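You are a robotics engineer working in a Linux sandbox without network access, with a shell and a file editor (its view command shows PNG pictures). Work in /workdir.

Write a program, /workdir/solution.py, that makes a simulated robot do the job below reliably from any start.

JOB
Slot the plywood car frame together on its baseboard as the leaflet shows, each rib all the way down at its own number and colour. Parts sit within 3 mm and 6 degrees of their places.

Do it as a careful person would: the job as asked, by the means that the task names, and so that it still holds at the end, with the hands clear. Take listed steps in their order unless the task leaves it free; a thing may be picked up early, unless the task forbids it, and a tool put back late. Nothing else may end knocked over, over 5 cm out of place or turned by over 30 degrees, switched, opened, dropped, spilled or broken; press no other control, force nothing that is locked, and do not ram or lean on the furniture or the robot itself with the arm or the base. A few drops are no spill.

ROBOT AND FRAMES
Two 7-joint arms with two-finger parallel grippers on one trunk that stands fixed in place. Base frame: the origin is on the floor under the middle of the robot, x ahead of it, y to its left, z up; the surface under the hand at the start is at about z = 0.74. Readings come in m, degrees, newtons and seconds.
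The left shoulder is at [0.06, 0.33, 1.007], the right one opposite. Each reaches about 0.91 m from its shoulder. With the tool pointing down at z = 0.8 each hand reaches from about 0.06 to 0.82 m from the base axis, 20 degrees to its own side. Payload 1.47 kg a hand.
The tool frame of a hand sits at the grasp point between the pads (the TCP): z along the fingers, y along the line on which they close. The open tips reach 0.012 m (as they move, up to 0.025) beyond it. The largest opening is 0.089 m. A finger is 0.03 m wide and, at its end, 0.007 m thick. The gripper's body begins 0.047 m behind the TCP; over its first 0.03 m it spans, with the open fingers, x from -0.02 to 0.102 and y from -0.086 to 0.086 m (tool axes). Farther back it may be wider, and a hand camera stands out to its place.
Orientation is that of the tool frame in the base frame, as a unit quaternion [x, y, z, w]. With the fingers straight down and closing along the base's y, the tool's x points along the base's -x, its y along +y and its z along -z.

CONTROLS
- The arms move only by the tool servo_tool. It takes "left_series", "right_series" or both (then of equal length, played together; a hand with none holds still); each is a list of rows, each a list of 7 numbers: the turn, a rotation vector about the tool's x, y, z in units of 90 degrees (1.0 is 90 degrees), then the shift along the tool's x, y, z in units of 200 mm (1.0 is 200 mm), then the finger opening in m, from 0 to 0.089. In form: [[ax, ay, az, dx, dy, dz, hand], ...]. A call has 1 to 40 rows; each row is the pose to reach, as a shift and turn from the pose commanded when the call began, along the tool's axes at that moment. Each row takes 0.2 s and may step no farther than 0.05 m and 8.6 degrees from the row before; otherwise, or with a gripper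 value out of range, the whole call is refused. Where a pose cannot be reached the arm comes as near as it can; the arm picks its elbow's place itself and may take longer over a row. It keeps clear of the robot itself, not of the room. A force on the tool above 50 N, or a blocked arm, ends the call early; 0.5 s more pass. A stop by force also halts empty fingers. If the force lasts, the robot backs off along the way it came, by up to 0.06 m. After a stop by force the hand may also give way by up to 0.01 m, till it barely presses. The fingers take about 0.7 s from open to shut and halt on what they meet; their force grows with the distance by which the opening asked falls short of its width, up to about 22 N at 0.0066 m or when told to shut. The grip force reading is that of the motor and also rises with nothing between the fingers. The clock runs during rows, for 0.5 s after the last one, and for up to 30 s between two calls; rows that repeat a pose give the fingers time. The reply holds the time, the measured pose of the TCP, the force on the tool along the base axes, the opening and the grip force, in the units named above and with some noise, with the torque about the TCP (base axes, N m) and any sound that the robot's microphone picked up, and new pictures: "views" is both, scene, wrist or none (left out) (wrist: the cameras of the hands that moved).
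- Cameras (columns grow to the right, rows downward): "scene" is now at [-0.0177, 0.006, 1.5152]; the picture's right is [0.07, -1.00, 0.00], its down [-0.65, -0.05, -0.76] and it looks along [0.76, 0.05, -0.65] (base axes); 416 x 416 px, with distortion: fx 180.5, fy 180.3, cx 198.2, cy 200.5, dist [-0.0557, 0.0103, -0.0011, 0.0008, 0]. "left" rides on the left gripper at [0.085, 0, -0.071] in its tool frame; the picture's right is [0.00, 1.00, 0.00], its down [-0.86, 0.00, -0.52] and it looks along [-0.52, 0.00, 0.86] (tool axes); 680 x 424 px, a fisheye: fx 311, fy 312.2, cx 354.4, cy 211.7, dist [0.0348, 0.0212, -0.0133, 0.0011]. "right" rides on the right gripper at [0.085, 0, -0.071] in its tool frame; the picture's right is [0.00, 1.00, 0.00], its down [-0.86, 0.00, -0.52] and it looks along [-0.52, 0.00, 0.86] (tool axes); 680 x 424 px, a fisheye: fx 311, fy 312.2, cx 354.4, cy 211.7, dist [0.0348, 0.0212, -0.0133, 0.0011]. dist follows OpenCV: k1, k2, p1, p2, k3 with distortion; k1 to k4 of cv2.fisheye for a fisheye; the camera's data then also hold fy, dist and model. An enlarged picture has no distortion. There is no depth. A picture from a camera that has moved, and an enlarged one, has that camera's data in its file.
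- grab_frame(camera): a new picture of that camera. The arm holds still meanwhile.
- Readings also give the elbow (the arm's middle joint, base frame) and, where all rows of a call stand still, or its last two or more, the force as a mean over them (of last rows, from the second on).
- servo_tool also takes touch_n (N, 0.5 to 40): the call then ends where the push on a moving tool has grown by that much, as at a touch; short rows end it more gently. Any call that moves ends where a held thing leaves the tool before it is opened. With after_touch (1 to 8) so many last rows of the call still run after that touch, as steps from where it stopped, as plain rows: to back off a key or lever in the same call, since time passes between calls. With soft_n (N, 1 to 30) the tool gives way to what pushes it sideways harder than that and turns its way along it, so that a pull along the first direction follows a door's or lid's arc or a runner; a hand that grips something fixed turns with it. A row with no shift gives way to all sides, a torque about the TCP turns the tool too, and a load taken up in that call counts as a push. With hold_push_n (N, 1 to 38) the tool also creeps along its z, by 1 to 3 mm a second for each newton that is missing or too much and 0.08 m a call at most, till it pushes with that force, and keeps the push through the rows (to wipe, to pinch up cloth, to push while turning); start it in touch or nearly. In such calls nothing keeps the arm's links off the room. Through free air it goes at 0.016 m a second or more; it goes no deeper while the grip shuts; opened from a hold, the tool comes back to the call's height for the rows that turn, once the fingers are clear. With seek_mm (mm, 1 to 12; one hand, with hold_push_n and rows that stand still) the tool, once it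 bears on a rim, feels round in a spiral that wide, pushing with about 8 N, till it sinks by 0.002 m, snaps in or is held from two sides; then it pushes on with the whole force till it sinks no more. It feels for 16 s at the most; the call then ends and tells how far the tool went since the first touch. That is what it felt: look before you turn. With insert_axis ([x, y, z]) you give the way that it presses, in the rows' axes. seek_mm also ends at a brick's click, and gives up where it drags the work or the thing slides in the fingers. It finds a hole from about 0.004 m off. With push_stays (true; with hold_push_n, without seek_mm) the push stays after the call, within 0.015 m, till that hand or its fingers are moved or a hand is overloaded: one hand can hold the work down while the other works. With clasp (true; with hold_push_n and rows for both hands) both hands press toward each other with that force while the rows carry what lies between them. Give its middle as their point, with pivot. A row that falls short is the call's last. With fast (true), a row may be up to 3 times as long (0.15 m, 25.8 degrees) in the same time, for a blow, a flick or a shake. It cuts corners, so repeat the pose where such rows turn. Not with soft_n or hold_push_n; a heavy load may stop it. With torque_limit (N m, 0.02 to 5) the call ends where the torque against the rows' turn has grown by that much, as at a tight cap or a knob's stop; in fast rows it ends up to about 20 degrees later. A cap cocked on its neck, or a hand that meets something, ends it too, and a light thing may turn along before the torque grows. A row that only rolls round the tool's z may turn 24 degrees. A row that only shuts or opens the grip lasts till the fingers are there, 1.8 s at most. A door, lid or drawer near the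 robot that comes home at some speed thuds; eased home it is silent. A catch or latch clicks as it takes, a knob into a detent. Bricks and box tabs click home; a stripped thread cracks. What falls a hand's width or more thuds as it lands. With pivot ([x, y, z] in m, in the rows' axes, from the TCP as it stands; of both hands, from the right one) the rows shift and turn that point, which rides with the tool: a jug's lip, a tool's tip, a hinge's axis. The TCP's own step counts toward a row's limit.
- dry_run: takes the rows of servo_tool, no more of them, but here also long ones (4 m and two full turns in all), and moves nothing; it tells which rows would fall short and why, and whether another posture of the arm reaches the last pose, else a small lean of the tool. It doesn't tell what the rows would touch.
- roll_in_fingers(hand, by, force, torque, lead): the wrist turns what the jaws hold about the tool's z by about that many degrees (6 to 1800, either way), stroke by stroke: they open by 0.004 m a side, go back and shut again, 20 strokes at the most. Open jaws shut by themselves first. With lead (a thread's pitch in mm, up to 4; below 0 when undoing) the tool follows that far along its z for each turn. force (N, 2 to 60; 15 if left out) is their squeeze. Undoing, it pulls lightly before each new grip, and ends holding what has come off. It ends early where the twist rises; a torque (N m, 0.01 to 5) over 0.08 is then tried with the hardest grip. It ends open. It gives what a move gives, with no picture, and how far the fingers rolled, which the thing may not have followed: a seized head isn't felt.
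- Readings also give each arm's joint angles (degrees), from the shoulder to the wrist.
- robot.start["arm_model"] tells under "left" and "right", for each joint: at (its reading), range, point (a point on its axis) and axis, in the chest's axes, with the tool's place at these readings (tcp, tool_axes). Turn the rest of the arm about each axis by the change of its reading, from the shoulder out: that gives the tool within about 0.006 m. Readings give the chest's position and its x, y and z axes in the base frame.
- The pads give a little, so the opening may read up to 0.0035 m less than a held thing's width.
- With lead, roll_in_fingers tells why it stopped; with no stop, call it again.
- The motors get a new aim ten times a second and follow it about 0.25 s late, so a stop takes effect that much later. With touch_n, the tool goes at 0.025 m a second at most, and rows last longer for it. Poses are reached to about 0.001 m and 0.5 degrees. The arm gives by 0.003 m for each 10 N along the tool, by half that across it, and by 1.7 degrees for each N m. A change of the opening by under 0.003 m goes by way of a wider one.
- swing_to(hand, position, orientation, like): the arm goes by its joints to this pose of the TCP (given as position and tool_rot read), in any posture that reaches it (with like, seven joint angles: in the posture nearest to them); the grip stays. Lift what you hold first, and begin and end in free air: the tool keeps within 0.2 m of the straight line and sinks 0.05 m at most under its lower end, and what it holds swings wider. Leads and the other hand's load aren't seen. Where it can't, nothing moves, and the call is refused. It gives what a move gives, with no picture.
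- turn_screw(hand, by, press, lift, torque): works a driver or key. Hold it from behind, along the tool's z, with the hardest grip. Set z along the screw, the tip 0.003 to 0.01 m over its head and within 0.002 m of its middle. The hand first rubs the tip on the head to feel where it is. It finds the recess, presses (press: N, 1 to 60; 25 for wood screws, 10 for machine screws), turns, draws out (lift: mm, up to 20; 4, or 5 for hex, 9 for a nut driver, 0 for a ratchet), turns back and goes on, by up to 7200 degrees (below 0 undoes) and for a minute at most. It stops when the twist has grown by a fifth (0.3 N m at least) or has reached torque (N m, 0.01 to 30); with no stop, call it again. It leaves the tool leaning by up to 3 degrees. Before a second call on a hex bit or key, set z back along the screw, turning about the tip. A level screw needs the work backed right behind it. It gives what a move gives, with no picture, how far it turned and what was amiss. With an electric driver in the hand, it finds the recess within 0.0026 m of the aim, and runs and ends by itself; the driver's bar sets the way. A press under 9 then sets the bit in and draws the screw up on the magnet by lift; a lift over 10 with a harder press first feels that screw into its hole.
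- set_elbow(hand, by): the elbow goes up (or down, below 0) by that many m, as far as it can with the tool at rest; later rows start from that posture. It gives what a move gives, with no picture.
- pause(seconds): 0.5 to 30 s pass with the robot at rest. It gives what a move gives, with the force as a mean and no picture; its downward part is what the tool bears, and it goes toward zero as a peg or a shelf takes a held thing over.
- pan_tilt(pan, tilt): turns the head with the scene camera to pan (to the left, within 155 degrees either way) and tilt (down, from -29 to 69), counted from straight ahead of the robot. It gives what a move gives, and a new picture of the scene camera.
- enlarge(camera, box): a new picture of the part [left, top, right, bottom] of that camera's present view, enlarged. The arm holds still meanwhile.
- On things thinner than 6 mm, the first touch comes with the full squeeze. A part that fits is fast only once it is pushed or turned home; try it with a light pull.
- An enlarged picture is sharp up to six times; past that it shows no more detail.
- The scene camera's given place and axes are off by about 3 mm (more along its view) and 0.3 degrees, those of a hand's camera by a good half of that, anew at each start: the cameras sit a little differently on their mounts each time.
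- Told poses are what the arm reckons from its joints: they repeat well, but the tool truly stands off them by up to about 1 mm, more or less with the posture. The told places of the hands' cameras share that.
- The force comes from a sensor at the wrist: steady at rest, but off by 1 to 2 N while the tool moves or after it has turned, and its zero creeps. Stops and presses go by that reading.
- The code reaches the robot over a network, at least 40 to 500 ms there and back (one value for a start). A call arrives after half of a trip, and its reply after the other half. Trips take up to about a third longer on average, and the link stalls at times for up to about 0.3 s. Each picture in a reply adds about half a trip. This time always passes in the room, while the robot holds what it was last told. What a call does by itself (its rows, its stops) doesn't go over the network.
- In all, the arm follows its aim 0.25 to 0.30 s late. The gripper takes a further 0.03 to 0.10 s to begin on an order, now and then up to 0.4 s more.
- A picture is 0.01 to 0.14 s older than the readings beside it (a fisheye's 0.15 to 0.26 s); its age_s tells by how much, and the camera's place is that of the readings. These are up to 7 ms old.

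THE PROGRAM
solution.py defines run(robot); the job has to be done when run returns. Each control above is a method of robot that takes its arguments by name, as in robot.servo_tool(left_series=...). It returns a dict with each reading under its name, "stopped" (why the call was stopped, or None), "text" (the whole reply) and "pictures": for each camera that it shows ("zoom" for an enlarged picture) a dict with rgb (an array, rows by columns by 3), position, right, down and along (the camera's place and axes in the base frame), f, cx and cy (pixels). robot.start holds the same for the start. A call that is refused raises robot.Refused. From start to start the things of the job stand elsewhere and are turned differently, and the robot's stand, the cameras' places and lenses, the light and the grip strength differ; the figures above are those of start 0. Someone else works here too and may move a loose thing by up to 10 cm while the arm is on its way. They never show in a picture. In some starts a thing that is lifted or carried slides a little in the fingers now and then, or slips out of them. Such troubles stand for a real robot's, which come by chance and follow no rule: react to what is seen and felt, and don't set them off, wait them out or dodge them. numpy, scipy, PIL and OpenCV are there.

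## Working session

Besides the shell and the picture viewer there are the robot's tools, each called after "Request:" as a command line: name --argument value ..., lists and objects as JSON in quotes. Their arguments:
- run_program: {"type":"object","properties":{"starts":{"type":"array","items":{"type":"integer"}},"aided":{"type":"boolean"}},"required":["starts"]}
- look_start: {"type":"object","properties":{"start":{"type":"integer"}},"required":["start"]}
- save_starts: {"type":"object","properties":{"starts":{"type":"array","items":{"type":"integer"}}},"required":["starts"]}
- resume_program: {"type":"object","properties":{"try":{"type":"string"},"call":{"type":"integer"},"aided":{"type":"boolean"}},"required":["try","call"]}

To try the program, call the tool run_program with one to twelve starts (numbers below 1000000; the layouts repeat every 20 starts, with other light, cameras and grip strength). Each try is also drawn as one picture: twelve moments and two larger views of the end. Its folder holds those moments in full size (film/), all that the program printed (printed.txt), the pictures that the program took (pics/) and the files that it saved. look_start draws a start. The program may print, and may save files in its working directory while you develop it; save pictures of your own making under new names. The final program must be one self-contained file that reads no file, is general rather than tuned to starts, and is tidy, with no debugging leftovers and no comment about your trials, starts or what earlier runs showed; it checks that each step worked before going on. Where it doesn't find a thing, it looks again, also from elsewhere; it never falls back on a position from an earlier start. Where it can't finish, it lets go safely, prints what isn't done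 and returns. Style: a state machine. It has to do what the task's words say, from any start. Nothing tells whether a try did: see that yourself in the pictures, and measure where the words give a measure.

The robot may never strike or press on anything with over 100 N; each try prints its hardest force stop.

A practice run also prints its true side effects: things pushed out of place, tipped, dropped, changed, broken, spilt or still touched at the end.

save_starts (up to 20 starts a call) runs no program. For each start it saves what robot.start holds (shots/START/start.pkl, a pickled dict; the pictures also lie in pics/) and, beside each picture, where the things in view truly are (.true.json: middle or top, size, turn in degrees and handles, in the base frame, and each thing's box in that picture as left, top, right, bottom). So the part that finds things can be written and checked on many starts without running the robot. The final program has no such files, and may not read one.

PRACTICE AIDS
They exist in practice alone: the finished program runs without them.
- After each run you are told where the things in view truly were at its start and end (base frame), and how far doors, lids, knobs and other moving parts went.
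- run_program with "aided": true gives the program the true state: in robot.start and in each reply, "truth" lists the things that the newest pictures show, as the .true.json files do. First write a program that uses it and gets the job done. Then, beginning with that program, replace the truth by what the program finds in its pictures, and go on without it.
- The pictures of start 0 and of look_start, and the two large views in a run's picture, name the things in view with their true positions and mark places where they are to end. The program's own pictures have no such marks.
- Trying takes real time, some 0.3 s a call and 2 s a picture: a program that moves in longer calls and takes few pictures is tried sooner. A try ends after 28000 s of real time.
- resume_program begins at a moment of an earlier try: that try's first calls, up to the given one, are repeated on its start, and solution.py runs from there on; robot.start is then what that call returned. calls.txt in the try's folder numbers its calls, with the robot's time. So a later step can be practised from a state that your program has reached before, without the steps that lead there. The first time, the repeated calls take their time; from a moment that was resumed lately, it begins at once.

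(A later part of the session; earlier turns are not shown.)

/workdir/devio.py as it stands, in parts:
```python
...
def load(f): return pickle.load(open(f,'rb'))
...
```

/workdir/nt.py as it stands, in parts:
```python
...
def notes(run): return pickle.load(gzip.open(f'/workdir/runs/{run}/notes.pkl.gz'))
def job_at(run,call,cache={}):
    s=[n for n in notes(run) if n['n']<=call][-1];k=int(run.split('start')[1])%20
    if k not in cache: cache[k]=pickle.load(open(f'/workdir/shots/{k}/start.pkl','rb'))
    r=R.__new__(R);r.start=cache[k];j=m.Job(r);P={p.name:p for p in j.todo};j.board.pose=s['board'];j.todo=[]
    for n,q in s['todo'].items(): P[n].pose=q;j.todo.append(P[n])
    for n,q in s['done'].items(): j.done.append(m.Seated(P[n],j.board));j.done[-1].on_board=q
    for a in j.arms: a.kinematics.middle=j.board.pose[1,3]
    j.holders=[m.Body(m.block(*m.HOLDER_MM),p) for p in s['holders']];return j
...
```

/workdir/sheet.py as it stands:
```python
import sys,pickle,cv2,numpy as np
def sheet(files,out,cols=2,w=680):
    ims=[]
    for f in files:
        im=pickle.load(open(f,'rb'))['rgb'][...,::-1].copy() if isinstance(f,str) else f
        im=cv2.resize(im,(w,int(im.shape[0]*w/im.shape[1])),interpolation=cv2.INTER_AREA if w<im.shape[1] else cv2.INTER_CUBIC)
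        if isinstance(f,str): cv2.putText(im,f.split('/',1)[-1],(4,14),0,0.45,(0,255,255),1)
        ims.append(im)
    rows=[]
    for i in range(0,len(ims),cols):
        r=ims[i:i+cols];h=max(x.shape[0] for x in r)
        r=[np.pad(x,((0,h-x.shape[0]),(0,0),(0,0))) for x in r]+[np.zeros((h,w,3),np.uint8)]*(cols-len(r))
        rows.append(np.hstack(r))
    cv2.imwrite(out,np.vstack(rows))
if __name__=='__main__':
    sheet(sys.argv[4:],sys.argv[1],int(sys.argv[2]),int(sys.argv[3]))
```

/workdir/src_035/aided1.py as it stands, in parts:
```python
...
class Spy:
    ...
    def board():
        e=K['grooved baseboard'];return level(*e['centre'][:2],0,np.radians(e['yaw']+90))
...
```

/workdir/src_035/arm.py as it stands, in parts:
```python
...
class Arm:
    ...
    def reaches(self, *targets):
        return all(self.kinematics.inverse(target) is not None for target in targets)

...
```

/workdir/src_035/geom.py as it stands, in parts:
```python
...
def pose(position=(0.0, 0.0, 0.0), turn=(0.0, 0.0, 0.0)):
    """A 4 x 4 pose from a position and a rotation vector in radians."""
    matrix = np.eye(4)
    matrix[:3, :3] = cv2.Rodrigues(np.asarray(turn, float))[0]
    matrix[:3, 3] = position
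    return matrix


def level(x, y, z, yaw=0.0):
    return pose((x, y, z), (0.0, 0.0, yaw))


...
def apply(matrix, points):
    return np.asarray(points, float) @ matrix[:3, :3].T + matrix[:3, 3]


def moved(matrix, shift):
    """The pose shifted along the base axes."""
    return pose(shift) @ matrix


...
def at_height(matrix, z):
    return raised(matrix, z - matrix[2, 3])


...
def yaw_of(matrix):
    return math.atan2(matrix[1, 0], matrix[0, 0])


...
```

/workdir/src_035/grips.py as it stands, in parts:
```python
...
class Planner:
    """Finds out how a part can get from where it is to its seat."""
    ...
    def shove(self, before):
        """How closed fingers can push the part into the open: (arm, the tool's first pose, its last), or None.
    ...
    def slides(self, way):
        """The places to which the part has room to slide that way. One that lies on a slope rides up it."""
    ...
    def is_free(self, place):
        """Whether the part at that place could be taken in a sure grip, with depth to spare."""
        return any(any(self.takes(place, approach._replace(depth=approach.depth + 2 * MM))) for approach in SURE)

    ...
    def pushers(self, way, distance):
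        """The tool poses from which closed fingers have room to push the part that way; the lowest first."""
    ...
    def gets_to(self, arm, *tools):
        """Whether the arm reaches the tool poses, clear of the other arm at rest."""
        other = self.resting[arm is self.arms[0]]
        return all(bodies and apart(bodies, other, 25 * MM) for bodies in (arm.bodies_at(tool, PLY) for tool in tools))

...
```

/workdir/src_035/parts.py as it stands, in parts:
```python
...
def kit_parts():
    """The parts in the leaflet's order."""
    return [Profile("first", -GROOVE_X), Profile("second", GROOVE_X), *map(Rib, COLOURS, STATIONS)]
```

```bash
cd /workdir && tail -12 runs/036_start111/dev.txt | cut -c1-200; echo; grep -n -B4 -A9 "did not go" runs/036_start102/dev.txt | cut -c1-210; echo; grep -n -B4 -A22 "did not go" runs/036_start106/dev.txt | cut -c1-210; cat sp.py t51.py nt.py
```

```text
144-145 238s lift>carry red l sh[] w=6.1
   STOP 146 240.9 row 10 (left hand): the held thing left the tool; the comma
145-146 241s carry>EXC red l sh[] w=0.0
Trouble: the left arm was stopped on its way.
146-148 243s recover>search red l sh[]
148-161 257s search>locate red l sh[0.18, 0.75, 0.53, 0.65, 0.34, 0.37] part[-0.4 -0.2 -0.6 0.5 3.2]
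161-161 257s locate>shove red l sh[] part[-0.4 -0.2 -0.6 0.5 3.2]
161-161 257s shove>locate red l sh[]
161-161 257s locate>shove red l sh[] part[-0.4 -0.2 -0.6 0.5 3.2]
161-161 257s shove>EXC red l sh[]
Not finished, because no hand can get at the red rib. Not in place: red rib, orange rib, yellow rib, green rib, teal rib, blue rib, purple rib, black rib.
161-163 292s give_up>None red l sh[]

102-334-335 524s lift>carry purple r sh[] w=6.0
103-335-336 527s carry>align purple r sh[] w=6.0
104-336-344 534s align>insert purple r sh[0.52, 0.79, 0.96, 0.38, 0.5, 0.81] part[0.5 0.4 -0.8 0.3 0.3] board[-0.5 -0.0 0.5 0.1 0.0] prof[0.1 -0.0 -0.0]
105-344-346 542s insert>EXC purple r sh[] short=87.8 F=[0.3, -0.1, -0.6]
106:Trouble: the purple rib did not go into its slots.
107-346-347 543s recover>inspect purple r sh[]
108-347-353 551s inspect>carry purple r sh[0.22, 0.84, 0.16, 0.15, 0.16, 0.11] part[-0.6 1.0 0.2 -0.1 -0.4]
109-353-356 559s carry>align purple r sh[] w=6.0
110-356-364 565s align>insert purple r sh[0.5, 0.82, 0.97, 0.4, 0.53, 0.82] part[0.5 0.8 -0.8 0.1 0.2] board[-0.3 0.4 0.6 0.1 0.0] prof[0.1 -0.2 0.0]
111-364-365 573s insert>release purple r sh[] short=-1.8 F=[0.6, -0.6, 4.5]
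112-365-367 576s release>verify purple r sh[]
113-The purple rib is in its place.
114-367-371 579s verify>locate purple r sh[0.95, 0.69, 0.58, 0.62] part[-0.5 -0.0 1.0 0.3 0.2] board[-0.5 0.3 0.1 0.1 0.0] prof[-0.1 -0.0 0.0] seat[-0.8 -0.2 0.4][0.2 0.0 0.2]
115-371-378 589s locate>grasp black l sh[0.83, 0.83] part[-1.5 1.0 -0.0 -0.2 0.3]

46-173-174 278s lift>carry orange r sh[] w=5.9
47-174-175 281s carry>align orange r sh[] w=5.9
48-175-183 286s align>insert orange r sh[0.83, 0.83, 0.95, 0.86, 0.84, 0.81] part[-1.0 1.7 0.2 -0.3 0.2] board[-1.3 1.7 -0.3 0.2 0.0] prof[-0.3 -0.3 -0.2]
49-183-185 293s insert>EXC orange r sh[] short=70.5 F=[-0.2, 0.1, -0.4]
50:Trouble: the orange rib did not go into its slots.
51-185-186 294s recover>inspect orange r sh[]
52-186-192 300s inspect>carry orange r sh[0.9, 0.4, 0.25, 0.19, 0.22, 0.23] part[-0.2 1.6 -0.2 0.5 0.1]
53-192-195 306s carry>align orange r sh[] w=5.9
54-195-203 311s align>insert orange r sh[0.83, 0.85, 0.94, 0.86, 0.83, 0.8] part[-1.4 1.9 -0.5 0.2 0.3] board[-1.4 1.8 -0.2 0.2 0.0] prof[-0.3 -0.4 -0.2]
55-203-204 318s insert>release orange r sh[] short=-0.4 F=[-0.4, -0.4, 0.5]
56-204-206 321s release>verify orange r sh[]
57-The orange rib is in its place.
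58-206-210 323s verify>locate orange r sh[0.95, 0.78, 0.67, 0.68] part[-1.0 1.4 -0.1 0.4 0.3] board[-1.5 1.5 0.1 0.2 0.0] prof[-0.1 -0.3 -0.2] seat[0.2 0.0 -0.7][0.3 -0.2 0.2]
59-210-216 329s locate>grasp yellow r sh[0.83, 0.83] part[-0.9 1.8 0.4 0.0 0.2]
60-216-219 335s grasp>lift yellow r sh[] w=5.9/6 at=-0,66 d=24 sc=0 lean=0 z=[0.0 -0.0 -1.0]
61-   STOP 220 338.6 row 13 (right hand): the held thing left the tool; the comm
62-219-220 339s lift>EXC yellow r sh[] w=0.0
63-Trouble: the right arm was stopped on its way.
64-220-222 340s recover>search yellow r sh[]
65-222-235 353s search>locate yellow r sh[0.21, 0.34, 0.23, 0.9, 0.13, 0.89] part[-0.4 1.8 0.1 0.0 -0.1]
66-235-242 386s locate>grasp yellow r sh[] part[-0.6 1.8 -0.1 0.0 -0.1]
67-242-244 400s grasp>lift yellow r sh[] w=59.2/59 at=-57,25 d=4 sc=0 lean=90 z=[-0.0 0.0 -1.0] RELAY
68-244-245 403s lift>carry yellow r sh[] w=59.2
69-245-248 410s carry>hand_over yellow r sh[] w=59.2
70-248-261 432s hand_over>carry yellow l sh[0.15, 0.1, 0.18, 0.15, 0.16, 0.13] part[-0.8 0.2 0.8 -0.3 -0.2] w=5.9
71-261-264 440s carry>align yellow l sh[] w=5.9
72-264-272 445s align>insert yellow l sh[0.83, 0.82, 0.96, 0.81, 0.82, 0.79] part[-0.9 0.4 -0.3 0.0 0.3] board[-1.2 1.1 -0.1 -0.0 0.0] prof[-0.2 -0.8 -0.3]
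"""sheet of logged pictures: run:call,call,..."""
from rp import *
ims=[]
for a in sys.argv[1:]:
    run,ks=a.split(':');st,log=loadlog(run)
    for k in map(int,ks.split(',')):
        k=min(i for i in range(k-1,len(log)) if log[i][2].get('pictures'));im=list(log[k][2]['pictures'].values())[0]['rgb'][...,::-1].copy()
        cv2.putText(im,f'{run[-2:]}:{k+1}',(5,20),0,.7,(0,255,255),2);ims.append(im)
sheet(ims,'v/a.png',min(3,len(ims)),620)
from nt import *
import time
for a in sys.argv[1:]:
    run,call=a.split(':');N=notes(run);n=[n for n in N if n['n0']>=int(call) and n['state']=='search'][0];j=job_at(run,n['n']);t=time.time();pl=m.Planner(j).plan(m.SURE);s=desc(j,pl)
    if pl is None:
        sh=m.Planner(j).shove(np.zeros(3))
        if sh: d=sh[2][:3,3]-sh[1][:3,3];P=m.Planner(j);s=f"shove {sh[0].side[0]} {(d*1e3).round()} z{sh[1][2,3]:.3f} free{[P.is_free(x.place) for x in P.slides(m.unit(d)) if abs(x.distance+.005-np.linalg.norm(d))<1e-4]}"
        else: s='no shove; '+desc(j,m.Planner(j).plan(m.DOUBTFUL))
    print(a,j.part.name[:6],'t',round(np.degrees(np.arccos(j.part.pose[2,2]))),s,round(time.time()-t),'s',flush=True)
"""scene from a run's notes: job_at(run, index or call)"""
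from rp import *
import gzip
def notes(run): return pickle.load(gzip.open(f'/workdir/runs/{run}/notes.pkl.gz'))
def job_at(run,call,cache={}):
    s=[n for n in notes(run) if n['n']<=call][-1];k=int(run.split('start')[1])%20
    if k not in cache: cache[k]=pickle.load(open(f'/workdir/shots/{k}/start.pkl','rb'))
    r=R.__new__(R);r.start=cache[k];j=m.Job(r);P={p.name:p for p in j.todo};j.board.pose=s['board'];j.todo=[]
    for n,q in s['todo'].items(): P[n].pose=q;j.todo.append(P[n])
    for n,q in s['done'].items(): j.done.append(m.Seated(P[n],j.board));j.done[-1].on_board=q
    for a in j.arms: a.kinematics.middle=j.board.pose[1,3]
    j.holders=[m.Body(m.block(*m.HOLDER_MM),p) for p in s['holders']];return j
def desc(j,pl):
    if pl is None: return 'NONE'
    g=pl.grip;T=pl.place@g.entry
    s=f"{pl.arm.side[0]} w{g.width*1e3:.0f} d{g.depth*1e3:.0f} sc{m.gap(g.tool,g.entry)[1]:.0f} at{np.round(g.tool[[0,2],3]*1e3).astype(int).tolist()} z{np.round(T[:3,2],1).tolist()}"
    if pl.relay: r=pl.relay;s+=f" RELAY {np.degrees(np.arccos(g.tool[:3,2]@(r.turn@r.grip.tool)[:3,2])):.0f}"
    return s
def shove_debug(j):
    import math;MM=.001;P=m.Planner(j);part=j.part
    for q in range(4):
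        way=m.level(0,0,0,m.yaw_of(part.pose)+q*math.pi/2)[:3,0]
        pen=[round(1e3*min(min(o.distance(b.skin).min(),b.distance(o.skin).min()) for o in P.obstacles),1) for b in (m.Body(part.shape,m.raised(m.moved(part.pose,way*d*MM),2*MM)) for d in range(0,71,10))]
        print('  ',way,np.array(pen),[sum(1 for _ in P.pushers(way,d)) for d in (.03,.06)])
```

```bash
cd /workdir && ls runs/036_start111/pics | tail -14; cat t47.py
```

```text
158_right.json
158_right.png
164_left.json
164_left.png
167_left.json
167_left.png
178_left.json
178_left.png
182_left.json
182_left.png
186_left.json
186_left.png
189_left.json
189_left.png
from rp import *
import glob
fs=sorted(glob.glob(f'runs/{sys.argv[1]}/pics/*left.png'),key=lambda f:int(os.path.basename(f).split('_')[0]))
st,log=pickle.load(__import__('gzip').open(f'runs/{sys.argv[1]}/log.pkl.gz'))
ks=[k+1 for k,(n,_,r) in enumerate(log) if r.get('pictures')];fs=[f for f in fs if '/000_' not in f][-len(ks):]
ims=[]
for c in map(int,sys.argv[2].split(',')):
    i=max(i for i,k in enumerate(ks) if k<=c)
    for j in (i-2,i-1,i):
        im=cv2.imread(fs[j])[100:400,170:540].copy();cv2.putText(im,str(ks[j]),(5,20),0,.7,(0,255,255),2);ims.append(im)
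sheet(ims,'v/a.png',3,560)
```

```bash
cd /workdir && python sp.py 036_start111:151,154,158,161 && cat rp.py | head -50
```

```text
import pickle,numpy as np,importlib.util,os,sys,cv2,copy
from sheet import sheet
sp=importlib.util.spec_from_file_location('s','/workdir/solution.py');m=importlib.util.module_from_spec(sp);sp.loader.exec_module(m)
np.set_printoptions(precision=2,suppress=True,linewidth=200)
class End(BaseException):pass
def loadlog(run):
    import gzip,glob
    st,log=pickle.load(gzip.open(f'/workdir/runs/{run}/log.pkl.gz','rb'))
    fs=sorted((f for f in glob.glob(f'/workdir/runs/{run}/pics/*.png')),key=lambda f:int(os.path.basename(f).split('_')[0]))
    for n,p in st['pictures'].items(): f0=f'/workdir/runs/{run}/pics/000_{n}.png';im=cv2.imread(f0) if os.path.exists(f0) else None;p['rgb']=np.full((416,416,3),128,np.uint8) if im is None else im[...,::-1].copy()
    fs=[f for f in fs if '/000_' not in f]
    for _,_,r in log:
        for n,p in r.get('pictures',{}).items():
            f=fs.pop(0);assert f.endswith(n+'.png'),(f,n);p['rgb']=cv2.imread(f)[...,::-1].copy()
    return st,log
class R:
    replay=1
    class Refused(Exception):pass
    def __init__(s,run,upto): s.start,s.log=loadlog(run);s.k=0;s.upto=upto
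    def __getattr__(s,n):
        def call(**kw):
            if s.k>=min(s.upto,len(s.log)): raise End
            if s.log[s.k][0]!=n: print('DIVERGED',s.k+1,n,s.log[s.k][0]);raise End
            s.k+=1;r=dict(s.log[s.k-1][2]);r['pictures']={k:dict(v) for k,v in r.get('pictures',{}).items()};return r
        return call
def replay(run,upto=10**6,show=True):
    J=[];H=m.__dict__.get("HOOK");m.HOOK=lambda j,s:(J.append(j),H and H(j,s));os.chdir('/tmp');m.__dict__.pop('print',None)
    try: m.run(R(run,upto))
    except End: pass
    os.chdir('/workdir')
    if show: print(open('/tmp/dev.txt').read())
    return J[0]
def view_at(log,k,job):
    """View of call number k (1-based) with the hands where they were."""
    last=[r for _,_,r in log[:k] if 'left_position' in r][-1]
    for a in job.arms: a.read(last)
    (n,p),=log[k-1][2]['pictures'].items()
    cam=copy.copy(job.head_camera) if n in('zoom','scene') else job.arms[n=='right'].camera
    return m.View(p,cam,job.arms[0].bodies()+job.arms[1].bodies() if n in('zoom','scene') else job.arms[n=='right'].hand()+job.arms[n!='right'].bodies())
def draw(view,outlines=None,s=2,crop=False):
    im=cv2.resize(view.data['rgb'][...,::-1],None,fx=s,fy=s,interpolation=cv2.INTER_CUBIC);P=[]
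    for o in m.fit.outlines if outlines is None else outlines:
        if o.view is not view: continue
        px=o.linearise()[0];e,sc,_=o.misfit();P.append(px)
        for q,ee,w,k in zip(px,e,o.weight,sc):
            c=(0,0,255) if w==0 else (0,255,0) if abs(ee)<max(.9,k*.0005) else (255,0,255)
            cv2.circle(im,(int(round((q[0]+.5)*s*16-8)),int(round((q[1]+.5)*s*16-8))),18,c,-1,cv2.LINE_AA,4)
    if crop and P:
        P=np.vstack(P)*s;c=(P.min(0)+P.max(0))/2;h=max(100,np.ptp(P,axis=0).max()/2+30)
        im=cv2.getRectSubPix(im,(int(2*h),int(2*h)),tuple(map(float,c)))
```

View /workdir/v/a.png

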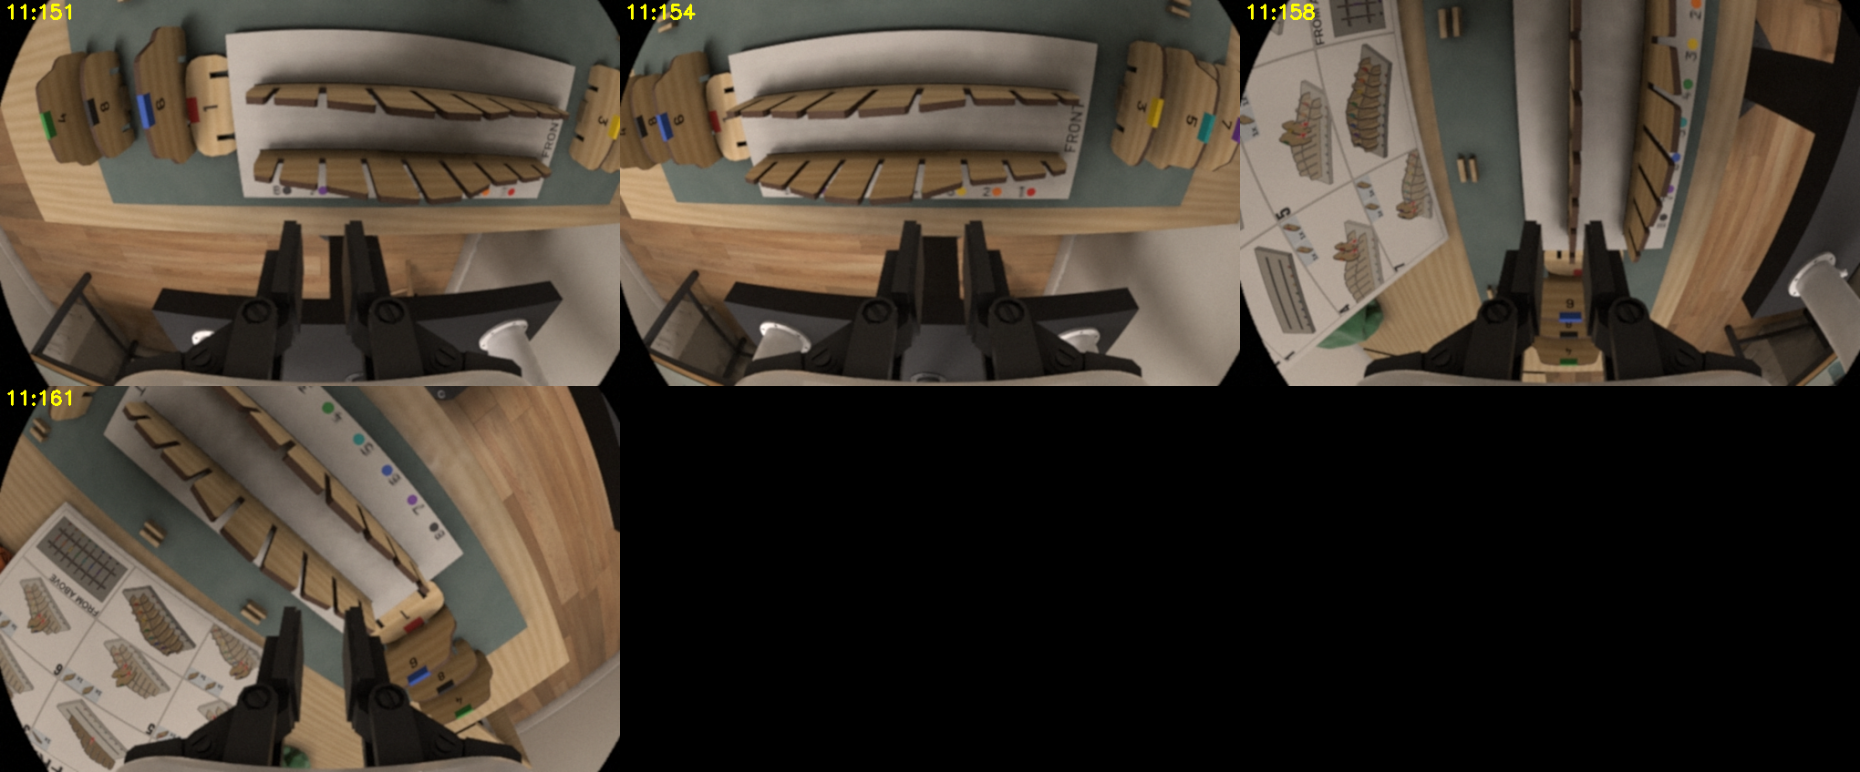

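```bash
cd /workdir && cat > t53.py <<'E'
"""all insert calls: where they stopped"""
from nt import *
import gzip,glob,re
for run in sys.argv[1:]:
  for d in sorted(glob.glob(f'runs/{run}_start*')):
    try: st,log=pickle.load(gzip.open(d+'/log.pkl.gz'));N=pickle.load(gzip.open(d+'/notes.pkl.gz'))
    except Exception as e: continue
    for n in N:
        if n['state']=='insert' and n['next']!='release':
            s=n['arm'];_,kw,r=log[n['n0']];prev=[x for _,_,x in log[:n['n0']] if s+'_position' in x][-1]
            P={p.name:p for p in m.kit_parts()}[n['part']];home=n['board']@P.seat@n['grip']
            print(d[5:],n['n0']+1,n['part'][:6],s[0],'entry',round(P.entry*1e3),'stop at',round((r[s+'_position'][2]-home[2,3])*1e3,1),'F0',prev[s+'_wrist_force'],'F',r[s+'_wrist_force'],'T',r[s+'_torque'],'touch',kw.get('touch_n'),'lean',round(np.degrees(np.arccos(-home[2,2]))),(r['stopped'] or '')[:200] if 'V' in os.environ else '')
E
python t53.py 029 036 028; V=1 python t53.py 036 | head -3; grep -c "insert>release" runs/029*/dev.txt runs/036*/dev.txt | awk -F: '{s+=$2}END{print s}'
```

```text
029_start82 247 teal r r entry 93 stop at 18.0 F0 [-0.1, 0.2, -0.4] F [-0.1, 0.0, 1.4] T [-0.02, -0.04, -0.01] touch 6.0 lean 14 
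029_start86 294 purple r entry 75 stop at 19.5 F0 [-0.3, 0.0, -0.6] F [0.3, -0.3, 0.4] T [0.05, 0.08, 0.02] touch 6.0 lean 1 
036_start102 345 purple r entry 75 stop at 18.5 F0 [0.2, 0.0, -0.3] F [0.2, -0.2, 0.5] T [0.05, 0.0, 0.03] touch 6.0 lean 40 
036_start106 184 orange r entry 57 stop at 19.9 F0 [0.0, -0.2, -0.3] F [-0.1, 0.3, 0.7] T [-0.02, 0.05, 0.0] touch 6.0 lean 0 
028_start49 205 red ri l entry 47 stop at 18.0 F0 [0.2, -0.1, -0.4] F [-0.1, -0.1, 0.6] T [0.0, 0.0, 0.0] touch 6.0 lean 0 
028_start49 225 red ri l entry 47 stop at 17.5 F0 [-0.3, 0.2, -0.1] F [0.1, 0.3, 0.1] T [-0.05, 0.02, -0.01] touch 9.0 lean 5 
028_start49 237 red ri l entry 47 stop at 16.7 F0 [0.2, 0.1, -0.1] F [-0.4, 0.3, 0.7] T [0.0, -0.04, -0.01] touch 12.0 lean 4 
028_start49 257 red ri l entry 47 stop at 14.3 F0 [-0.1, -0.2, -0.2] F [0.8, 0.3, -0.4] T [0.03, -0.09, 0.0] touch 12.0 lean 2 
028_start67 579 blue r r entry 89 stop at 21.1 F0 [-0.1, -0.6, -1.2] F [0.1, 0.8, -0.2] T [0.03, 0.0, -0.03] touch 6.0 lean 31 
028_start73 432 teal r l entry 93 stop at 17.0 F0 [0.4, -0.1, -0.7] F [-0.2, -0.1, -0.6] T [0.01, -0.04, 0.01] touch 6.0 lean 16 
036_start102 345 purple r entry 75 stop at 18.5 F0 [0.2, 0.0, -0.3] F [0.2, -0.2, 0.5] T [0.05, 0.0, 0.03] touch 6.0 lean 40 stopped in row 32 (right hand): the force on the tool changed by as much as was asked; the commanded pose now lies on the row's line, as far along as the tool got
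036_start106 184 orange r entry 57 stop at 19.9 F0 [0.0, -0.2, -0.3] F [-0.1, 0.3, 0.7] T [-0.02, 0.05, 0.0] touch 6.0 lean 0 stopped in row 24 (right hand): the force on the tool changed by as much as was asked; the commanded pose now lies on the row's line, as far along as the tool got
169
```

```bash
cd /workdir && sed -n 14,100p runs/036_start102/dev.txt | grep -v "carry>\|release>\|in its place\|lift>" | cut -c1-190 | grep -v "insert>" | head -60
```

```text
   cam [-1.4 -5.5 4.8] [-0.6 -0.1 -0.0] [232. 229. 224.]
71-78 126s locate>grasp first l sh[0.85, 0.85] part[-1.3 1.2 -0.6 -0.1 0.2]
78-81 132s grasp>lift first l sh[] w=6.0/6 at=-0,93 d=30 sc=0 lean=0 z=[-0.0 -0.0 -1.0]
83-91 146s align>insert first l sh[0.97, 0.94, 0.97, 0.92] part[-0.8 0.7 -0.5 -0.1 0.2] board[-1.2 0.6 -0.6 -0.0 0.0]
94-98 154s verify>locate first l sh[0.94, 0.94] part[-1.3 0.7 -1.4 -0.2 0.3] board[-1.6 0.0 -0.7 -0.0 0.0] prof[0.0 -0.0 0.0] seat[-0.4 0.1 -0.3][-0.1 -0.3 -0.2]
98-108 169s locate>grasp second r sh[0.84, 0.84] part[-0.2 1.2 -0.5 0.1 0.1]
108-110 175s grasp>lift second r sh[] w=6.0/6 at=0,94 d=30 sc=0 lean=30 z=[-0.0 0.5 -0.9]
112-120 188s align>insert second r sh[0.98, 0.92, 0.87, 0.92, 0.95, 0.92] part[-0.6 0.4 -0.5 0.2 0.0] board[-0.3 0.8 0.1 0.1 0.0] prof[-0.0 -0.3 -0.2]
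123-127 196s verify>locate second r sh[0.86, 0.74, 0.94] part[0.0 1.2 -0.5 0.1 0.1] board[-0.2 0.7 0.2 0.1 0.0] prof[-0.0 0.1 -0.0] seat[-0.5 0.2 -0.2][-0.1 -0.0 -0.0]
127-136 208s locate>grasp red l sh[0.71, 0.71] part[-1.5 0.9 0.5 -0.1 0.3]
136-139 216s grasp>lift red l sh[] w=6.0/6 at=0,64 d=8 sc=0 lean=15 z=[-0.3 0.0 -1.0]
141-149 229s align>insert red l sh[0.81, 0.88, 0.92, 0.83, 0.82, 0.91] part[-0.5 1.8 0.5 -0.2 0.2] board[-1.1 1.3 -0.2 -0.0 0.0] prof[-0.2 0.0 -0.3]
152-158 244s verify>locate red l sh[0.93, 0.88, 0.85, 0.77] part[-1.2 1.2 -0.1 -0.3 0.1] board[-1.3 1.1 -0.3 -0.0 0.0] prof[-0.3 0.2 -0.2] seat[-0.8 0.1 -0.4][0.0 -0.1 -0.3]
158-165 253s locate>grasp orange r sh[0.84, 0.85] part[-0.1 0.7 0.5 0.0 0.2]
165-168 260s grasp>lift orange r sh[] w=6.0/6 at=0,66 d=16 sc=0 lean=0 z=[0.0 0.0 -1.0]
170-178 272s align>insert orange r sh[0.82, 0.83, 0.95, 0.9, 0.83, 0.79] part[-0.4 1.0 0.0 0.3 -0.8] board[-0.4 0.7 -0.1 0.1 0.0] prof[-0.2 0.1 -0.2]
181-185 284s verify>locate orange r sh[0.97, 0.79, 0.68, 0.66] part[-0.4 0.6 0.3 0.3 0.4] board[-0.5 0.8 -0.0 0.1 0.0] prof[-0.1 0.2 -0.1] seat[0.1 0.9 -0.2][0.2 -0.4 0.2]
185-191 291s locate>grasp yellow r sh[0.87, 0.87] part[-0.2 0.9 0.5 0.0 0.3]
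191-194 298s grasp>lift yellow r sh[] w=6.0/6 at=0,66 d=24 sc=0 lean=0 z=[0.0 0.0 -1.0]
196-204 310s align>insert yellow r sh[0.87, 0.79, 0.96, 0.87, 0.87, 0.85] part[-0.1 0.6 0.5 0.3 0.3] board[-0.3 0.9 -0.0 0.1 0.0] prof[-0.2 0.3 -0.0]
207-211 323s verify>locate yellow r sh[0.95, 0.76, 0.7, 0.63] part[-0.6 0.6 0.3 0.4 0.2] board[-0.6 0.8 0.0 0.1 0.0] prof[-0.1 0.4 -0.1] seat[-0.1 0.9 -0.3][0.2 -0.1 0.3]
211-218 333s locate>grasp green l sh[0.84, 0.84] part[-1.5 0.9 0.4 -0.1 0.1]
218-220 339s grasp>lift green l sh[] w=6.0/6 at=0,84 d=30 sc=0 lean=0 z=[0.0 0.0 -1.0]
222-230 352s align>insert green l sh[0.88, 0.83, 0.97, 0.89, 0.88, 0.83] part[-1.0 1.0 0.7 -0.2 0.1] board[-1.0 1.1 -0.3 -0.0 0.0] prof[-0.2 0.3 -0.1]
234-238 367s verify>locate green l sh[0.95, 0.88, 0.81, 0.81] part[-1.3 0.9 -0.2 -0.0 0.2] board[-1.3 1.1 -0.2 0.0 0.0] prof[-0.1 0.5 -0.1] seat[0.1 0.9 -0.5][0.1 -0.2 -0.0]
238-245 377s locate>grasp teal r sh[0.9, 0.9] part[0.2 0.9 0.0 0.0 0.2]
245-247 382s grasp>lift teal r sh[] w=6.0/6 at=-0,91 d=30 sc=0 lean=15 z=[0.3 0.0 -1.0]
249-253 391s align>insert teal r sh[0.94, 0.83, 0.76, 0.79] part[-1.0 1.2 3.1 0.5 0.5] board[-0.3 1.2 0.0 0.1 0.0] prof[0.0 0.3 -0.1]
257-261 407s verify>grasp teal r sh[0.93, 0.84, 0.75, 0.56] part[-0.5 0.3 -0.4 0.6 0.3] board[-0.3 0.7 0.0 0.1 0.0] prof[-2.4 0.2 0.0] seat[-1.4 0.6 -0.4][0.0 0.3 0.5]
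261-262 410s grasp>locate teal l sh[] w=18.0/6 at=0,91 d=30 sc=0 lean=0 z=[0.0 -0.0 -1.0]
262-268 417s locate>grasp teal l sh[] part[-1.6 1.0 -0.7 0.2 0.3]
268-271 423s grasp>lift teal l sh[] w=6.0/6 at=-1,92 d=30 sc=0 lean=0 z=[0.0 0.0 -1.0]
273-277 430s align>insert teal l sh[0.96, 0.86, 0.87, 0.77] part[1.1 0.8 4.0 0.1 0.3] board[-1.1 1.6 -0.2 -0.0 0.0] prof[-2.2 0.3 -0.0]
281-285 446s verify>locate teal l sh[0.95, 0.8, 0.73, 0.8] part[-1.1 0.8 -0.8 -0.1 0.3] board[-1.3 1.1 -0.1 -0.0 0.0] prof[-0.2 0.5 -0.2] seat[-0.6 0.6 -0.7][-0.0 -0.3 -0.1]
285-291 452s locate>grasp blue l sh[0.83, 0.83] part[-1.7 1.0 -0.1 -0.1 0.3]
291-294 458s grasp>lift blue l sh[] w=6.0/6 at=-0,85 d=30 sc=0 lean=0 z=[0.0 0.0 -1.0]
296-300 468s align>insert blue l sh[0.97, 0.82, 0.77, 0.82] part[2.1 1.9 4.0 -0.1 -0.5] board[-1.2 1.5 -0.3 -0.0 0.0] prof[-0.2 0.2 0.0]
304-308 484s verify>grasp blue l sh[0.94, 0.68, 0.74, 0.76] part[-1.6 0.7 -0.8 -0.1 0.3] board[-1.4 1.3 -0.1 -0.0 0.0] prof[-2.4 0.4 -0.0] seat[-1.0 0.4 -0.7][-0.1 -0.3 -0.0]
308-311 491s grasp>straighten blue l sh[] w=6.0/6 at=-1,85 d=30 sc=0 lean=0 z=[0.0 -0.0 -1.0]
311-319 497s straighten>release blue l sh[0.95, 0.73, 0.73, 0.95, 0.73, 0.74] prof[0.1 0.7 -0.2]
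321-325 504s verify>locate blue l sh[0.94, 0.68, 0.64, 0.76] part[-1.2 -0.0 -0.9 0.1 0.4] board[-1.3 0.4 -0.0 -0.0 0.0] prof[-0.1 0.4 -0.1] seat[0.4 0.5 -0.9][-0.1 -0.4 0.2]
325-332 514s locate>grasp purple r sh[0.93, 0.93] part[0.0 0.9 0.5 0.0 0.1]
```

```bash
cd /workdir && cat > t54.py <<'E'
from nt import *
import time,math
for a in sys.argv[1:]:
    run,call=a.split(':');N=notes(run);n=[n for n in N if n['n0']>=int(call) and n['state']=='search'][0];j=job_at(run,n['n']);P=m.Planner(j);p=j.part
    print(a,p.name,'mid',(m.apply(p.pose,p.shape.middle)-j.board.pose[:3,3]).round(3)*1e3,'up',p.pose[:3,2],'along',p.pose[:3,0],'left',[q.name[:3] for q in j.todo])
    for q in range(4):
        way=m.level(0,0,0,m.yaw_of(p.pose)+q*math.pi/2)[:3,0];t=time.time()
        S=list(P.slides(way));print('  ',way,[(round(s.distance*1e3),P.is_free(s.place),next(P.pushers(way,s.distance),None) is not None) for s in S],round(time.time()-t),flush=True)
E
python t54.py 036_start111:148 028_start64:542 028_start43:286; python sp.py 028_start64:548,551 028_start43:291,294
```

```text
036_start111:148 red rib mid [ 15. 218. -11.] up [0.01 0.97 0.24] along [ 1.   -0.01 -0.02] left ['red', 'ora', 'yel', 'gre', 'tea', 'blu', 'pur', 'bla']
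   [ 1.   -0.01  0.  ] [(30, False, True), (40, False, True), (50, True, True), (60, True, False), (70, True, False), (80, True, False)] 7
   [0.01 1.   0.  ] [] 0
   [-1.    0.01  0.  ] [(30, False, False), (40, False, False), (50, False, False), (60, False, False)] 6
   [-0.01 -1.    0.  ] [] 0
028_start64:542 green rib mid [165. 236. -10.] up [-0.81 -0.58 -0.04] along [-0.58  0.81  0.1 ] left ['gre', 'tea', 'blu', 'pur', 'bla']
   [-0.59  0.81  0.  ] [(30, True, False), (40, True, False), (50, True, False)] 4
   [-0.81 -0.59  0.  ] [] 0
   [ 0.59 -0.81  0.  ] [] 0
   [0.81 0.59 0.  ] [] 0
028_start43:286 yellow rib mid [-149. -131.  -25.] up [0.6  0.79 0.13] along [ 0.77 -0.61  0.17] left ['yel', 'gre', 'tea', 'blu', 'pur', 'bla']
   [ 0.79 -0.62  0.  ] [] 0
   [0.62 0.79 0.  ] [] 0
   [-0.79  0.62  0.  ] [] 0
   [-0.62 -0.79  0.  ] [] 0
```

View /workdir/v/a.png

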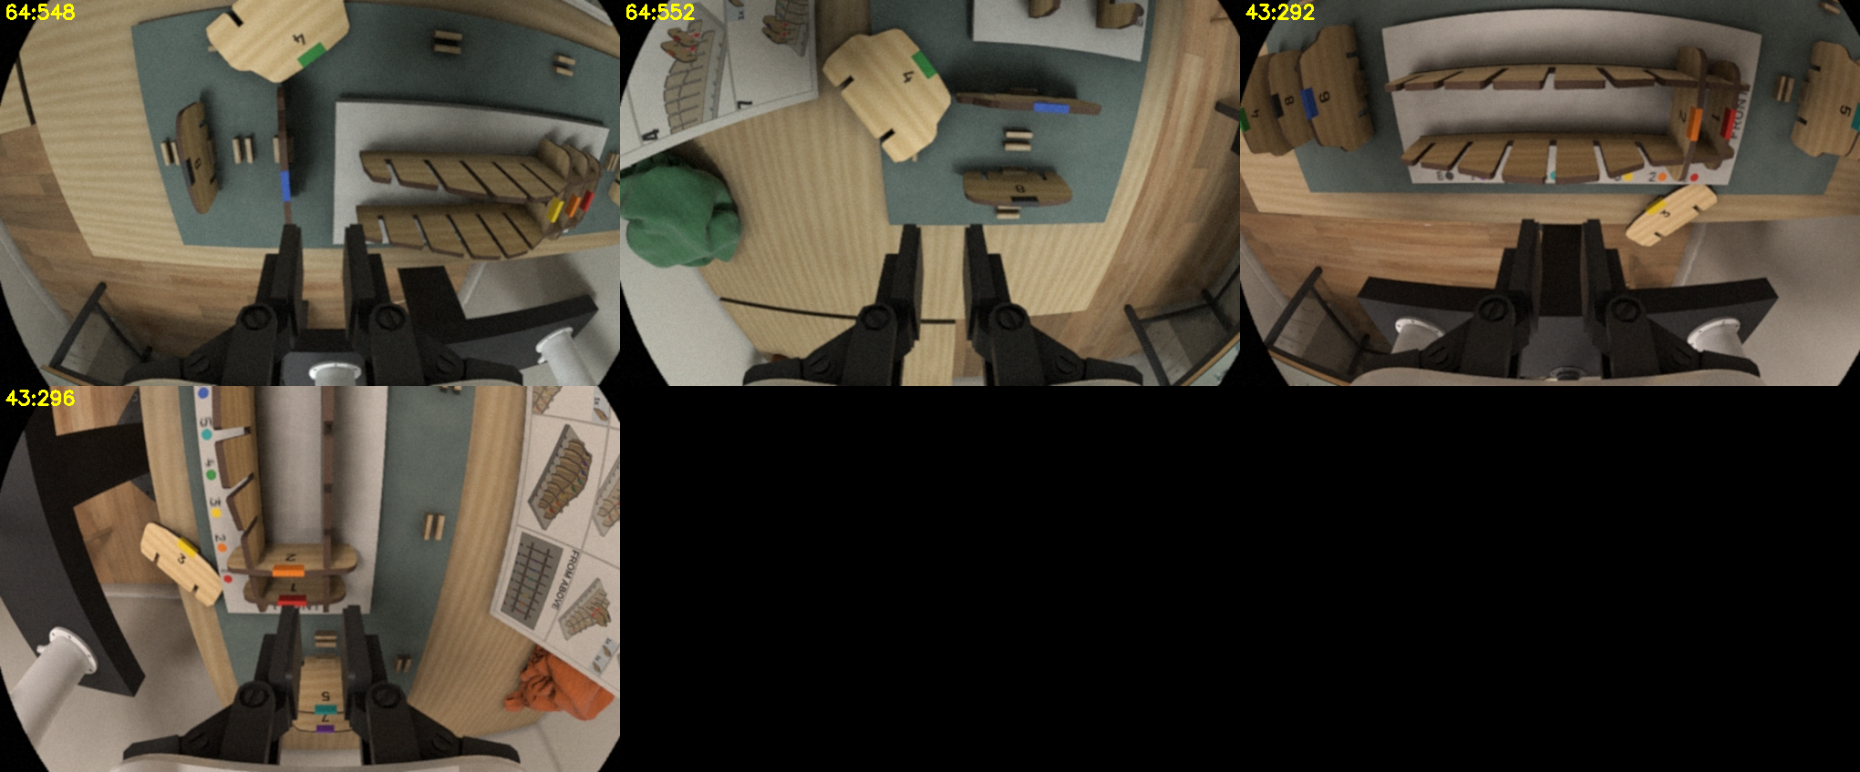

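```bash
cd /workdir && cat > t55.py <<'E'
from nt import *
import time,math
run,call=sys.argv[1].split(':');N=notes(run);n=[n for n in N if n['n0']>=int(call) and n['state']=='search'][0];j=job_at(run,n['n']);P=m.Planner(j);p=j.part
way=m.level(0,0,0,m.yaw_of(p.pose))[:3,0]
for d in (.03,.05):
  for s in P.pushers(way,d):
    e=m.moved(s,way*(d+.005))
    print(d,(s[:3,3]*1e3).round(),'x',s[:3,0],'z',s[:3,2],[[a.reaches(t) for t in (s,e,m.at_height(s,m.LOOK_HEIGHT),m.at_height(e,m.LOOK_HEIGHT))]+[P.gets_to(a,s,e)] for a in P.arms])
print(P.shove(np.zeros(3)))
E
python t55.py 036_start111:148 | cut -c1-200 | tail -30; python t51.py 036_start111:148
```

```text
0.03 [487. 227. 785.] x [-0.01 -1.    0.  ] z [ 0.5  -0.   -0.87] [[True, True, False, True, True], [False, False, True, True, False]]
0.03 [487. 229. 785.] x [0.01 1.   0.  ] z [ 0.5  -0.   -0.87] [[False, False, False, True, False], [True, True, True, True, False]]
0.03 [487. 229. 785.] x [-0.01 -1.    0.  ] z [ 0.5  -0.   -0.87] [[True, True, False, True, True], [False, False, True, True, False]]
0.03 [487. 231. 785.] x [0.01 1.   0.  ] z [ 0.5  -0.   -0.87] [[False, False, False, True, False], [True, True, True, True, False]]
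0.03 [487. 231. 785.] x [-0.01 -1.    0.  ] z [ 0.5  -0.   -0.87] [[True, True, False, True, True], [False, False, True, True, False]]
0.03 [487. 231. 788.] x [0.01 1.   0.  ] z [ 0.5  -0.   -0.87] [[False, False, False, True, False], [True, True, True, True, False]]
0.03 [487. 231. 788.] x [-0.01 -1.    0.  ] z [ 0.5  -0.   -0.87] [[True, True, False, True, True], [False, False, True, True, False]]
0.05 [478. 220. 781.] x [ 0.87 -0.01  0.5 ] z [ 0.5  -0.   -0.87] [[True, True, False, True, True], [True, True, True, True, False]]
0.05 [478. 220. 781.] x [-0.87  0.01 -0.5 ] z [ 0.5  -0.   -0.87] [[True, True, False, True, True], [True, True, True, True, False]]
0.05 [478. 220. 785.] x [ 0.87 -0.01  0.5 ] z [ 0.5  -0.   -0.87] [[True, True, False, True, True], [True, True, True, True, False]]
0.05 [478. 220. 785.] x [-0.87  0.01 -0.5 ] z [ 0.5  -0.   -0.87] [[True, True, False, True, True], [True, True, True, True, False]]
0.05 [478. 218. 785.] x [ 0.87 -0.01  0.5 ] z [ 0.5  -0.   -0.87] [[True, True, False, True, True], [True, True, True, True, False]]
0.05 [478. 218. 785.] x [-0.87  0.01 -0.5 ] z [ 0.5  -0.   -0.87] [[True, True, False, True, True], [True, True, True, True, True]]
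0.05 [486. 223. 785.] x [0.01 1.   0.  ] z [ 0.5  -0.   -0.87] [[False, False, False, True, False], [True, True, True, True, False]]
0.05 [486. 223. 785.] x [-0.01 -1.    0.  ] z [ 0.5  -0.   -0.87] [[True, True, False, True, True], [False, False, True, True, False]]
0.05 [486. 221. 785.] x [0.01 1.   0.  ] z [ 0.5  -0.   -0.87] [[False, False, False, True, False], [True, True, True, True, False]]
0.05 [486. 221. 785.] x [-0.01 -1.    0.  ] z [ 0.5  -0.   -0.87] [[True, True, False, True, True], [False, False, True, True, False]]
0.05 [486. 225. 785.] x [0.01 1.   0.  ] z [ 0.5  -0.   -0.87] [[False, False, False, True, False], [True, True, True, True, False]]
0.05 [486. 225. 785.] x [-0.01 -1.    0.  ] z [ 0.5  -0.   -0.87] [[True, True, False, True, True], [False, False, True, True, False]]
0.05 [486. 219. 785.] x [0.01 1.   0.  ] z [ 0.5  -0.   -0.87] [[False, False, False, True, False], [True, True, True, True, False]]
0.05 [486. 219. 785.] x [-0.01 -1.    0.  ] z [ 0.5  -0.   -0.87] [[True, True, False, True, True], [False, False, True, True, False]]
0.05 [487. 227. 785.] x [0.01 1.   0.  ] z [ 0.5  -0.   -0.87] [[False, False, False, True, False], [True, True, True, True, False]]
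0.05 [487. 227. 785.] x [-0.01 -1.    0.  ] z [ 0.5  -0.   -0.87] [[True, True, False, True, True], [False, False, True, True, False]]
0.05 [487. 229. 785.] x [0.01 1.   0.  ] z [ 0.5  -0.   -0.87] [[False, False, False, True, False], [True, True, True, True, False]]
0.05 [487. 229. 785.] x [-0.01 -1.    0.  ] z [ 0.5  -0.   -0.87] [[True, True, False, True, True], [False, False, True, True, False]]
0.05 [487. 231. 785.] x [0.01 1.   0.  ] z [ 0.5  -0.   -0.87] [[False, False, False, True, False], [True, True, True, True, False]]
0.05 [487. 231. 785.] x [-0.01 -1.    0.  ] z [ 0.5  -0.   -0.87] [[True, True, False, True, True], [False, False, True, True, False]]
0.05 [487. 231. 788.] x [0.01 1.   0.  ] z [ 0.5  -0.   -0.87] [[False, False, False, True, False], [True, True, True, True, False]]
0.05 [487. 231. 788.] x [-0.01 -1.    0.  ] z [ 0.5  -0.   -0.87] [[True, True, False, True, True], [False, False, True, True, False]]
None
036_start111:148 red ri t 76 no shove; NONE 39 s
```

```bash
cd /workdir && cat t49.py; grep -h RESULT runs/028_start*/dev.txt | cut -c1-150; python t49.py 2>&1 | cut -c1-170 | tail -50
```

```text
from nt import *
import glob
for d in sorted(glob.glob('runs/01[89]_*')+glob.glob('runs/02[0689]_*')):
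    run=d[5:]
    try: N=notes(run)
    except Exception: continue
    seen=set()
    for i,n in enumerate(N):
        if n['state']=='search' and n['next']=='locate' and n['part'] not in seen:
            P=n['todo'][n['part']];tilt=np.degrees(np.arccos(P[2,2]))
            if tilt>62:
                seen.add(n['part']);p=[q for q in m.kit_parts() if q.name==n['part']][0];c=m.apply(P,p.shape.middle)-n['board'][:3,3]
                later=[x for x in N[i:] if x['part']==n['part']];ok=any(n['part'] in x['done'] for x in N)
                print(run[:3],run[9:],n['n0'],n['part'][:6].ljust(6),'tilt',round(tilt),(c*1e3).round().astype(int),'crown',P[:2,2].round(1),''.join({'grasp':'g','shove':'s','hand_over':'h'}.get(x['state'],'') for x in later),'OK' if ok else 'FAIL')
RESULT fir red ora yel gre tea blu pur bla
RESULT fir red ora Xora:many trie yel gre tea blu bla
RESULT sec red ora yel Xyel:get at t gre tea blu pur bla
RESULT fir red ora Xora:ange rib yel gre blu pur bla
RESULT red ora yel gre Xgre:n get at tea blu pur bla
RESULT red ora yel gre tea blu pur bla
RESULT fir sec Xsec:profile red ora yel gre tea blu pur bla
RESULT fir sec red ora yel gre tea blu pur bla
RESULT red ora yel gre tea blu pur bla
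RESULT red ora yel gre tea blu pur bla
RESULT fir red ora yel gre tea blu pur bla
020 10 107 red ri tilt 80 [ 28 274  -3] crown [-0. -1.]  FAIL
020 10 442 black  tilt 100 [  8 265  -2] crown [-0.2 -1. ]  FAIL
020 3 351 purple tilt 74 [  42 -288   -1] crown [0. 1.]  FAIL
020 3 380 black  tilt 91 [ 26 244  -5] crown [-0.1 -1. ]  FAIL
020 5 303 yellow tilt 101 [  21 -220    2] crown [ 0. -1.]  FAIL
020 5 359 teal r tilt 90 [  -1 -207    3] crown [-0.4  0.9]  FAIL
020 6 433 teal r tilt 64 [  20 -206   12] crown [-0.   0.9]  FAIL
020 6 514 purple tilt 64 [  19 -243    1] crown [0.1 0.9]  FAIL
026 12 78 second tilt 105 [ 205 -191  -17] crown [ 1. -0.] gggghhhhgs FAIL
026 12 2236 teal r tilt 90 [   3 -280   -4] crown [0. 1.] ghggggggggggggggggggggg FAIL
026 12 2793 blue r tilt 64 [  1 184   8] crown [-0.1 -0.9] g FAIL
026 12 3452 black  tilt 80 [  9 254   0] crown [ 0. -1.] ghggggggggggggggggggggg FAIL
026 13 162 red ri tilt 88 [ 48 284  -5] crown [-0.2  1. ] gh OK
026 13 399 teal r tilt 83 [  30 -230   -2] crown [-0.  1.] gggh OK
026 17 106 red ri tilt 123 [ 23 204  -6] crown [0.  0.8] sgh FAIL
026 18 243 green  tilt 98 [ 32 291   1] crown [-0. -1.] ggh OK
026 18 390 teal r tilt 64 [  21 -206   12] crown [-0.   0.9] gh OK
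026 18 615 purple tilt 102 [  40 -428  -21] crown [ 0. -1.] gs FAIL
026 18 649 black  tilt 90 [ 37 365  -4] crown [0.1 1. ] gh OK
026 24 253 orange tilt 88 [ 157 -151  -12] crown [-0.9  0.4] s FAIL
026 24 345 yellow tilt 80 [  32 -208  -10] crown [ 0.1 -1. ] gggggs FAIL
026 24 497 green  tilt 64 [ 32 284   3] crown [-0.  -0.9] gh FAIL
026 24 648 teal r tilt 88 [  51 -330   -5] crown [-0. -1.] g FAIL
026 24 734 blue r tilt 62 [ 40 295   3] crown [0.  0.9] ghgggg FAIL
026 24 1115 purple tilt 89 [  56 -321   -5] crown [-0.2  1. ] gggggh FAIL
028 41 530 blue r tilt 71 [ 29 207   9] crown [-0.  -0.9] gh OK
028 41 660 black  tilt 91 [ 28 259  -5] crown [-0. -1.] gh OK
028 42 238 orange tilt 65 [  83 -351    0] crown [ 0.1 -0.9] s FAIL
028 42 434 yellow tilt 62 [  16 -200   -3] crown [-0.   0.9] sg OK
028 43 133 red ri tilt 89 [ 37 308  -5] crown [0. 1.] ggh OK
028 43 286 yellow tilt 83 [-149 -131  -25] crown [0.6 0.8] s FAIL
028 43 315 green  tilt 84 [ 31 289   1] crown [-0. -1.] g OK
028 46 460 purple tilt 109 [  34 -427  -18] crown [-0.  -0.9] gghhhhgh OK
028 49 49 first  tilt 62 [ 97 184  10] crown [-0.9  0. ] g OK
028 49 454 green  tilt 63 [ 30 282   2] crown [-0.  -0.9] sssssssssssssg OK
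028 49 898 purple tilt 91 [  27 -236   -5] crown [-0.  1.] gggggg FAIL
028 64 109 red ri tilt 64 [ 24 212  -7] crown [ 0.  -0.9] ssssssgh OK
028 64 376 yellow tilt 65 [  57 -204   -3] crown [0.  0.9] ssg OK
028 64 542 green  tilt 92 [165 236 -10] crown [-0.8 -0.6] gs FAIL
028 64 647 blue r tilt 84 [ 54 228  -1] crown [ 0.6 -0.8] gggh OK
028 64 774 purple tilt 106 [  37 -229   -6] crown [-0.1  1. ] gh OK
028 65 548 black  tilt 63 [ 13 202  -2] crown [-0.  -0.9] sssssg OK
028 67 108 second tilt 104 [ 206 -153  -16] crown [ 1. -0.] g FAIL
028 67 304 yellow tilt 90 [  27 -177    3] crown [-0.4  0.9] gh OK
028 67 500 blue r tilt 90 [  6 186   3] crown [-0.8 -0.6] ggh OK
028 68 557 black  tilt 91 [ 39 261  -4] crown [-0. -1.] gh OK
028 70 268 green  tilt 63 [ 29 285   3] crown [ 0.  -0.9] g OK
028 71 318 teal r tilt 64 [  23 -206   12] crown [-0.1  0.9] ghhhhg OK
028 71 539 purple tilt 90 [  34 -331   -5] crown [-0.  1.] gggh OK
029 93 218 green  tilt 106 [ 36 428 -16] crown [-0.  1.] ggggggggggg FAIL
```

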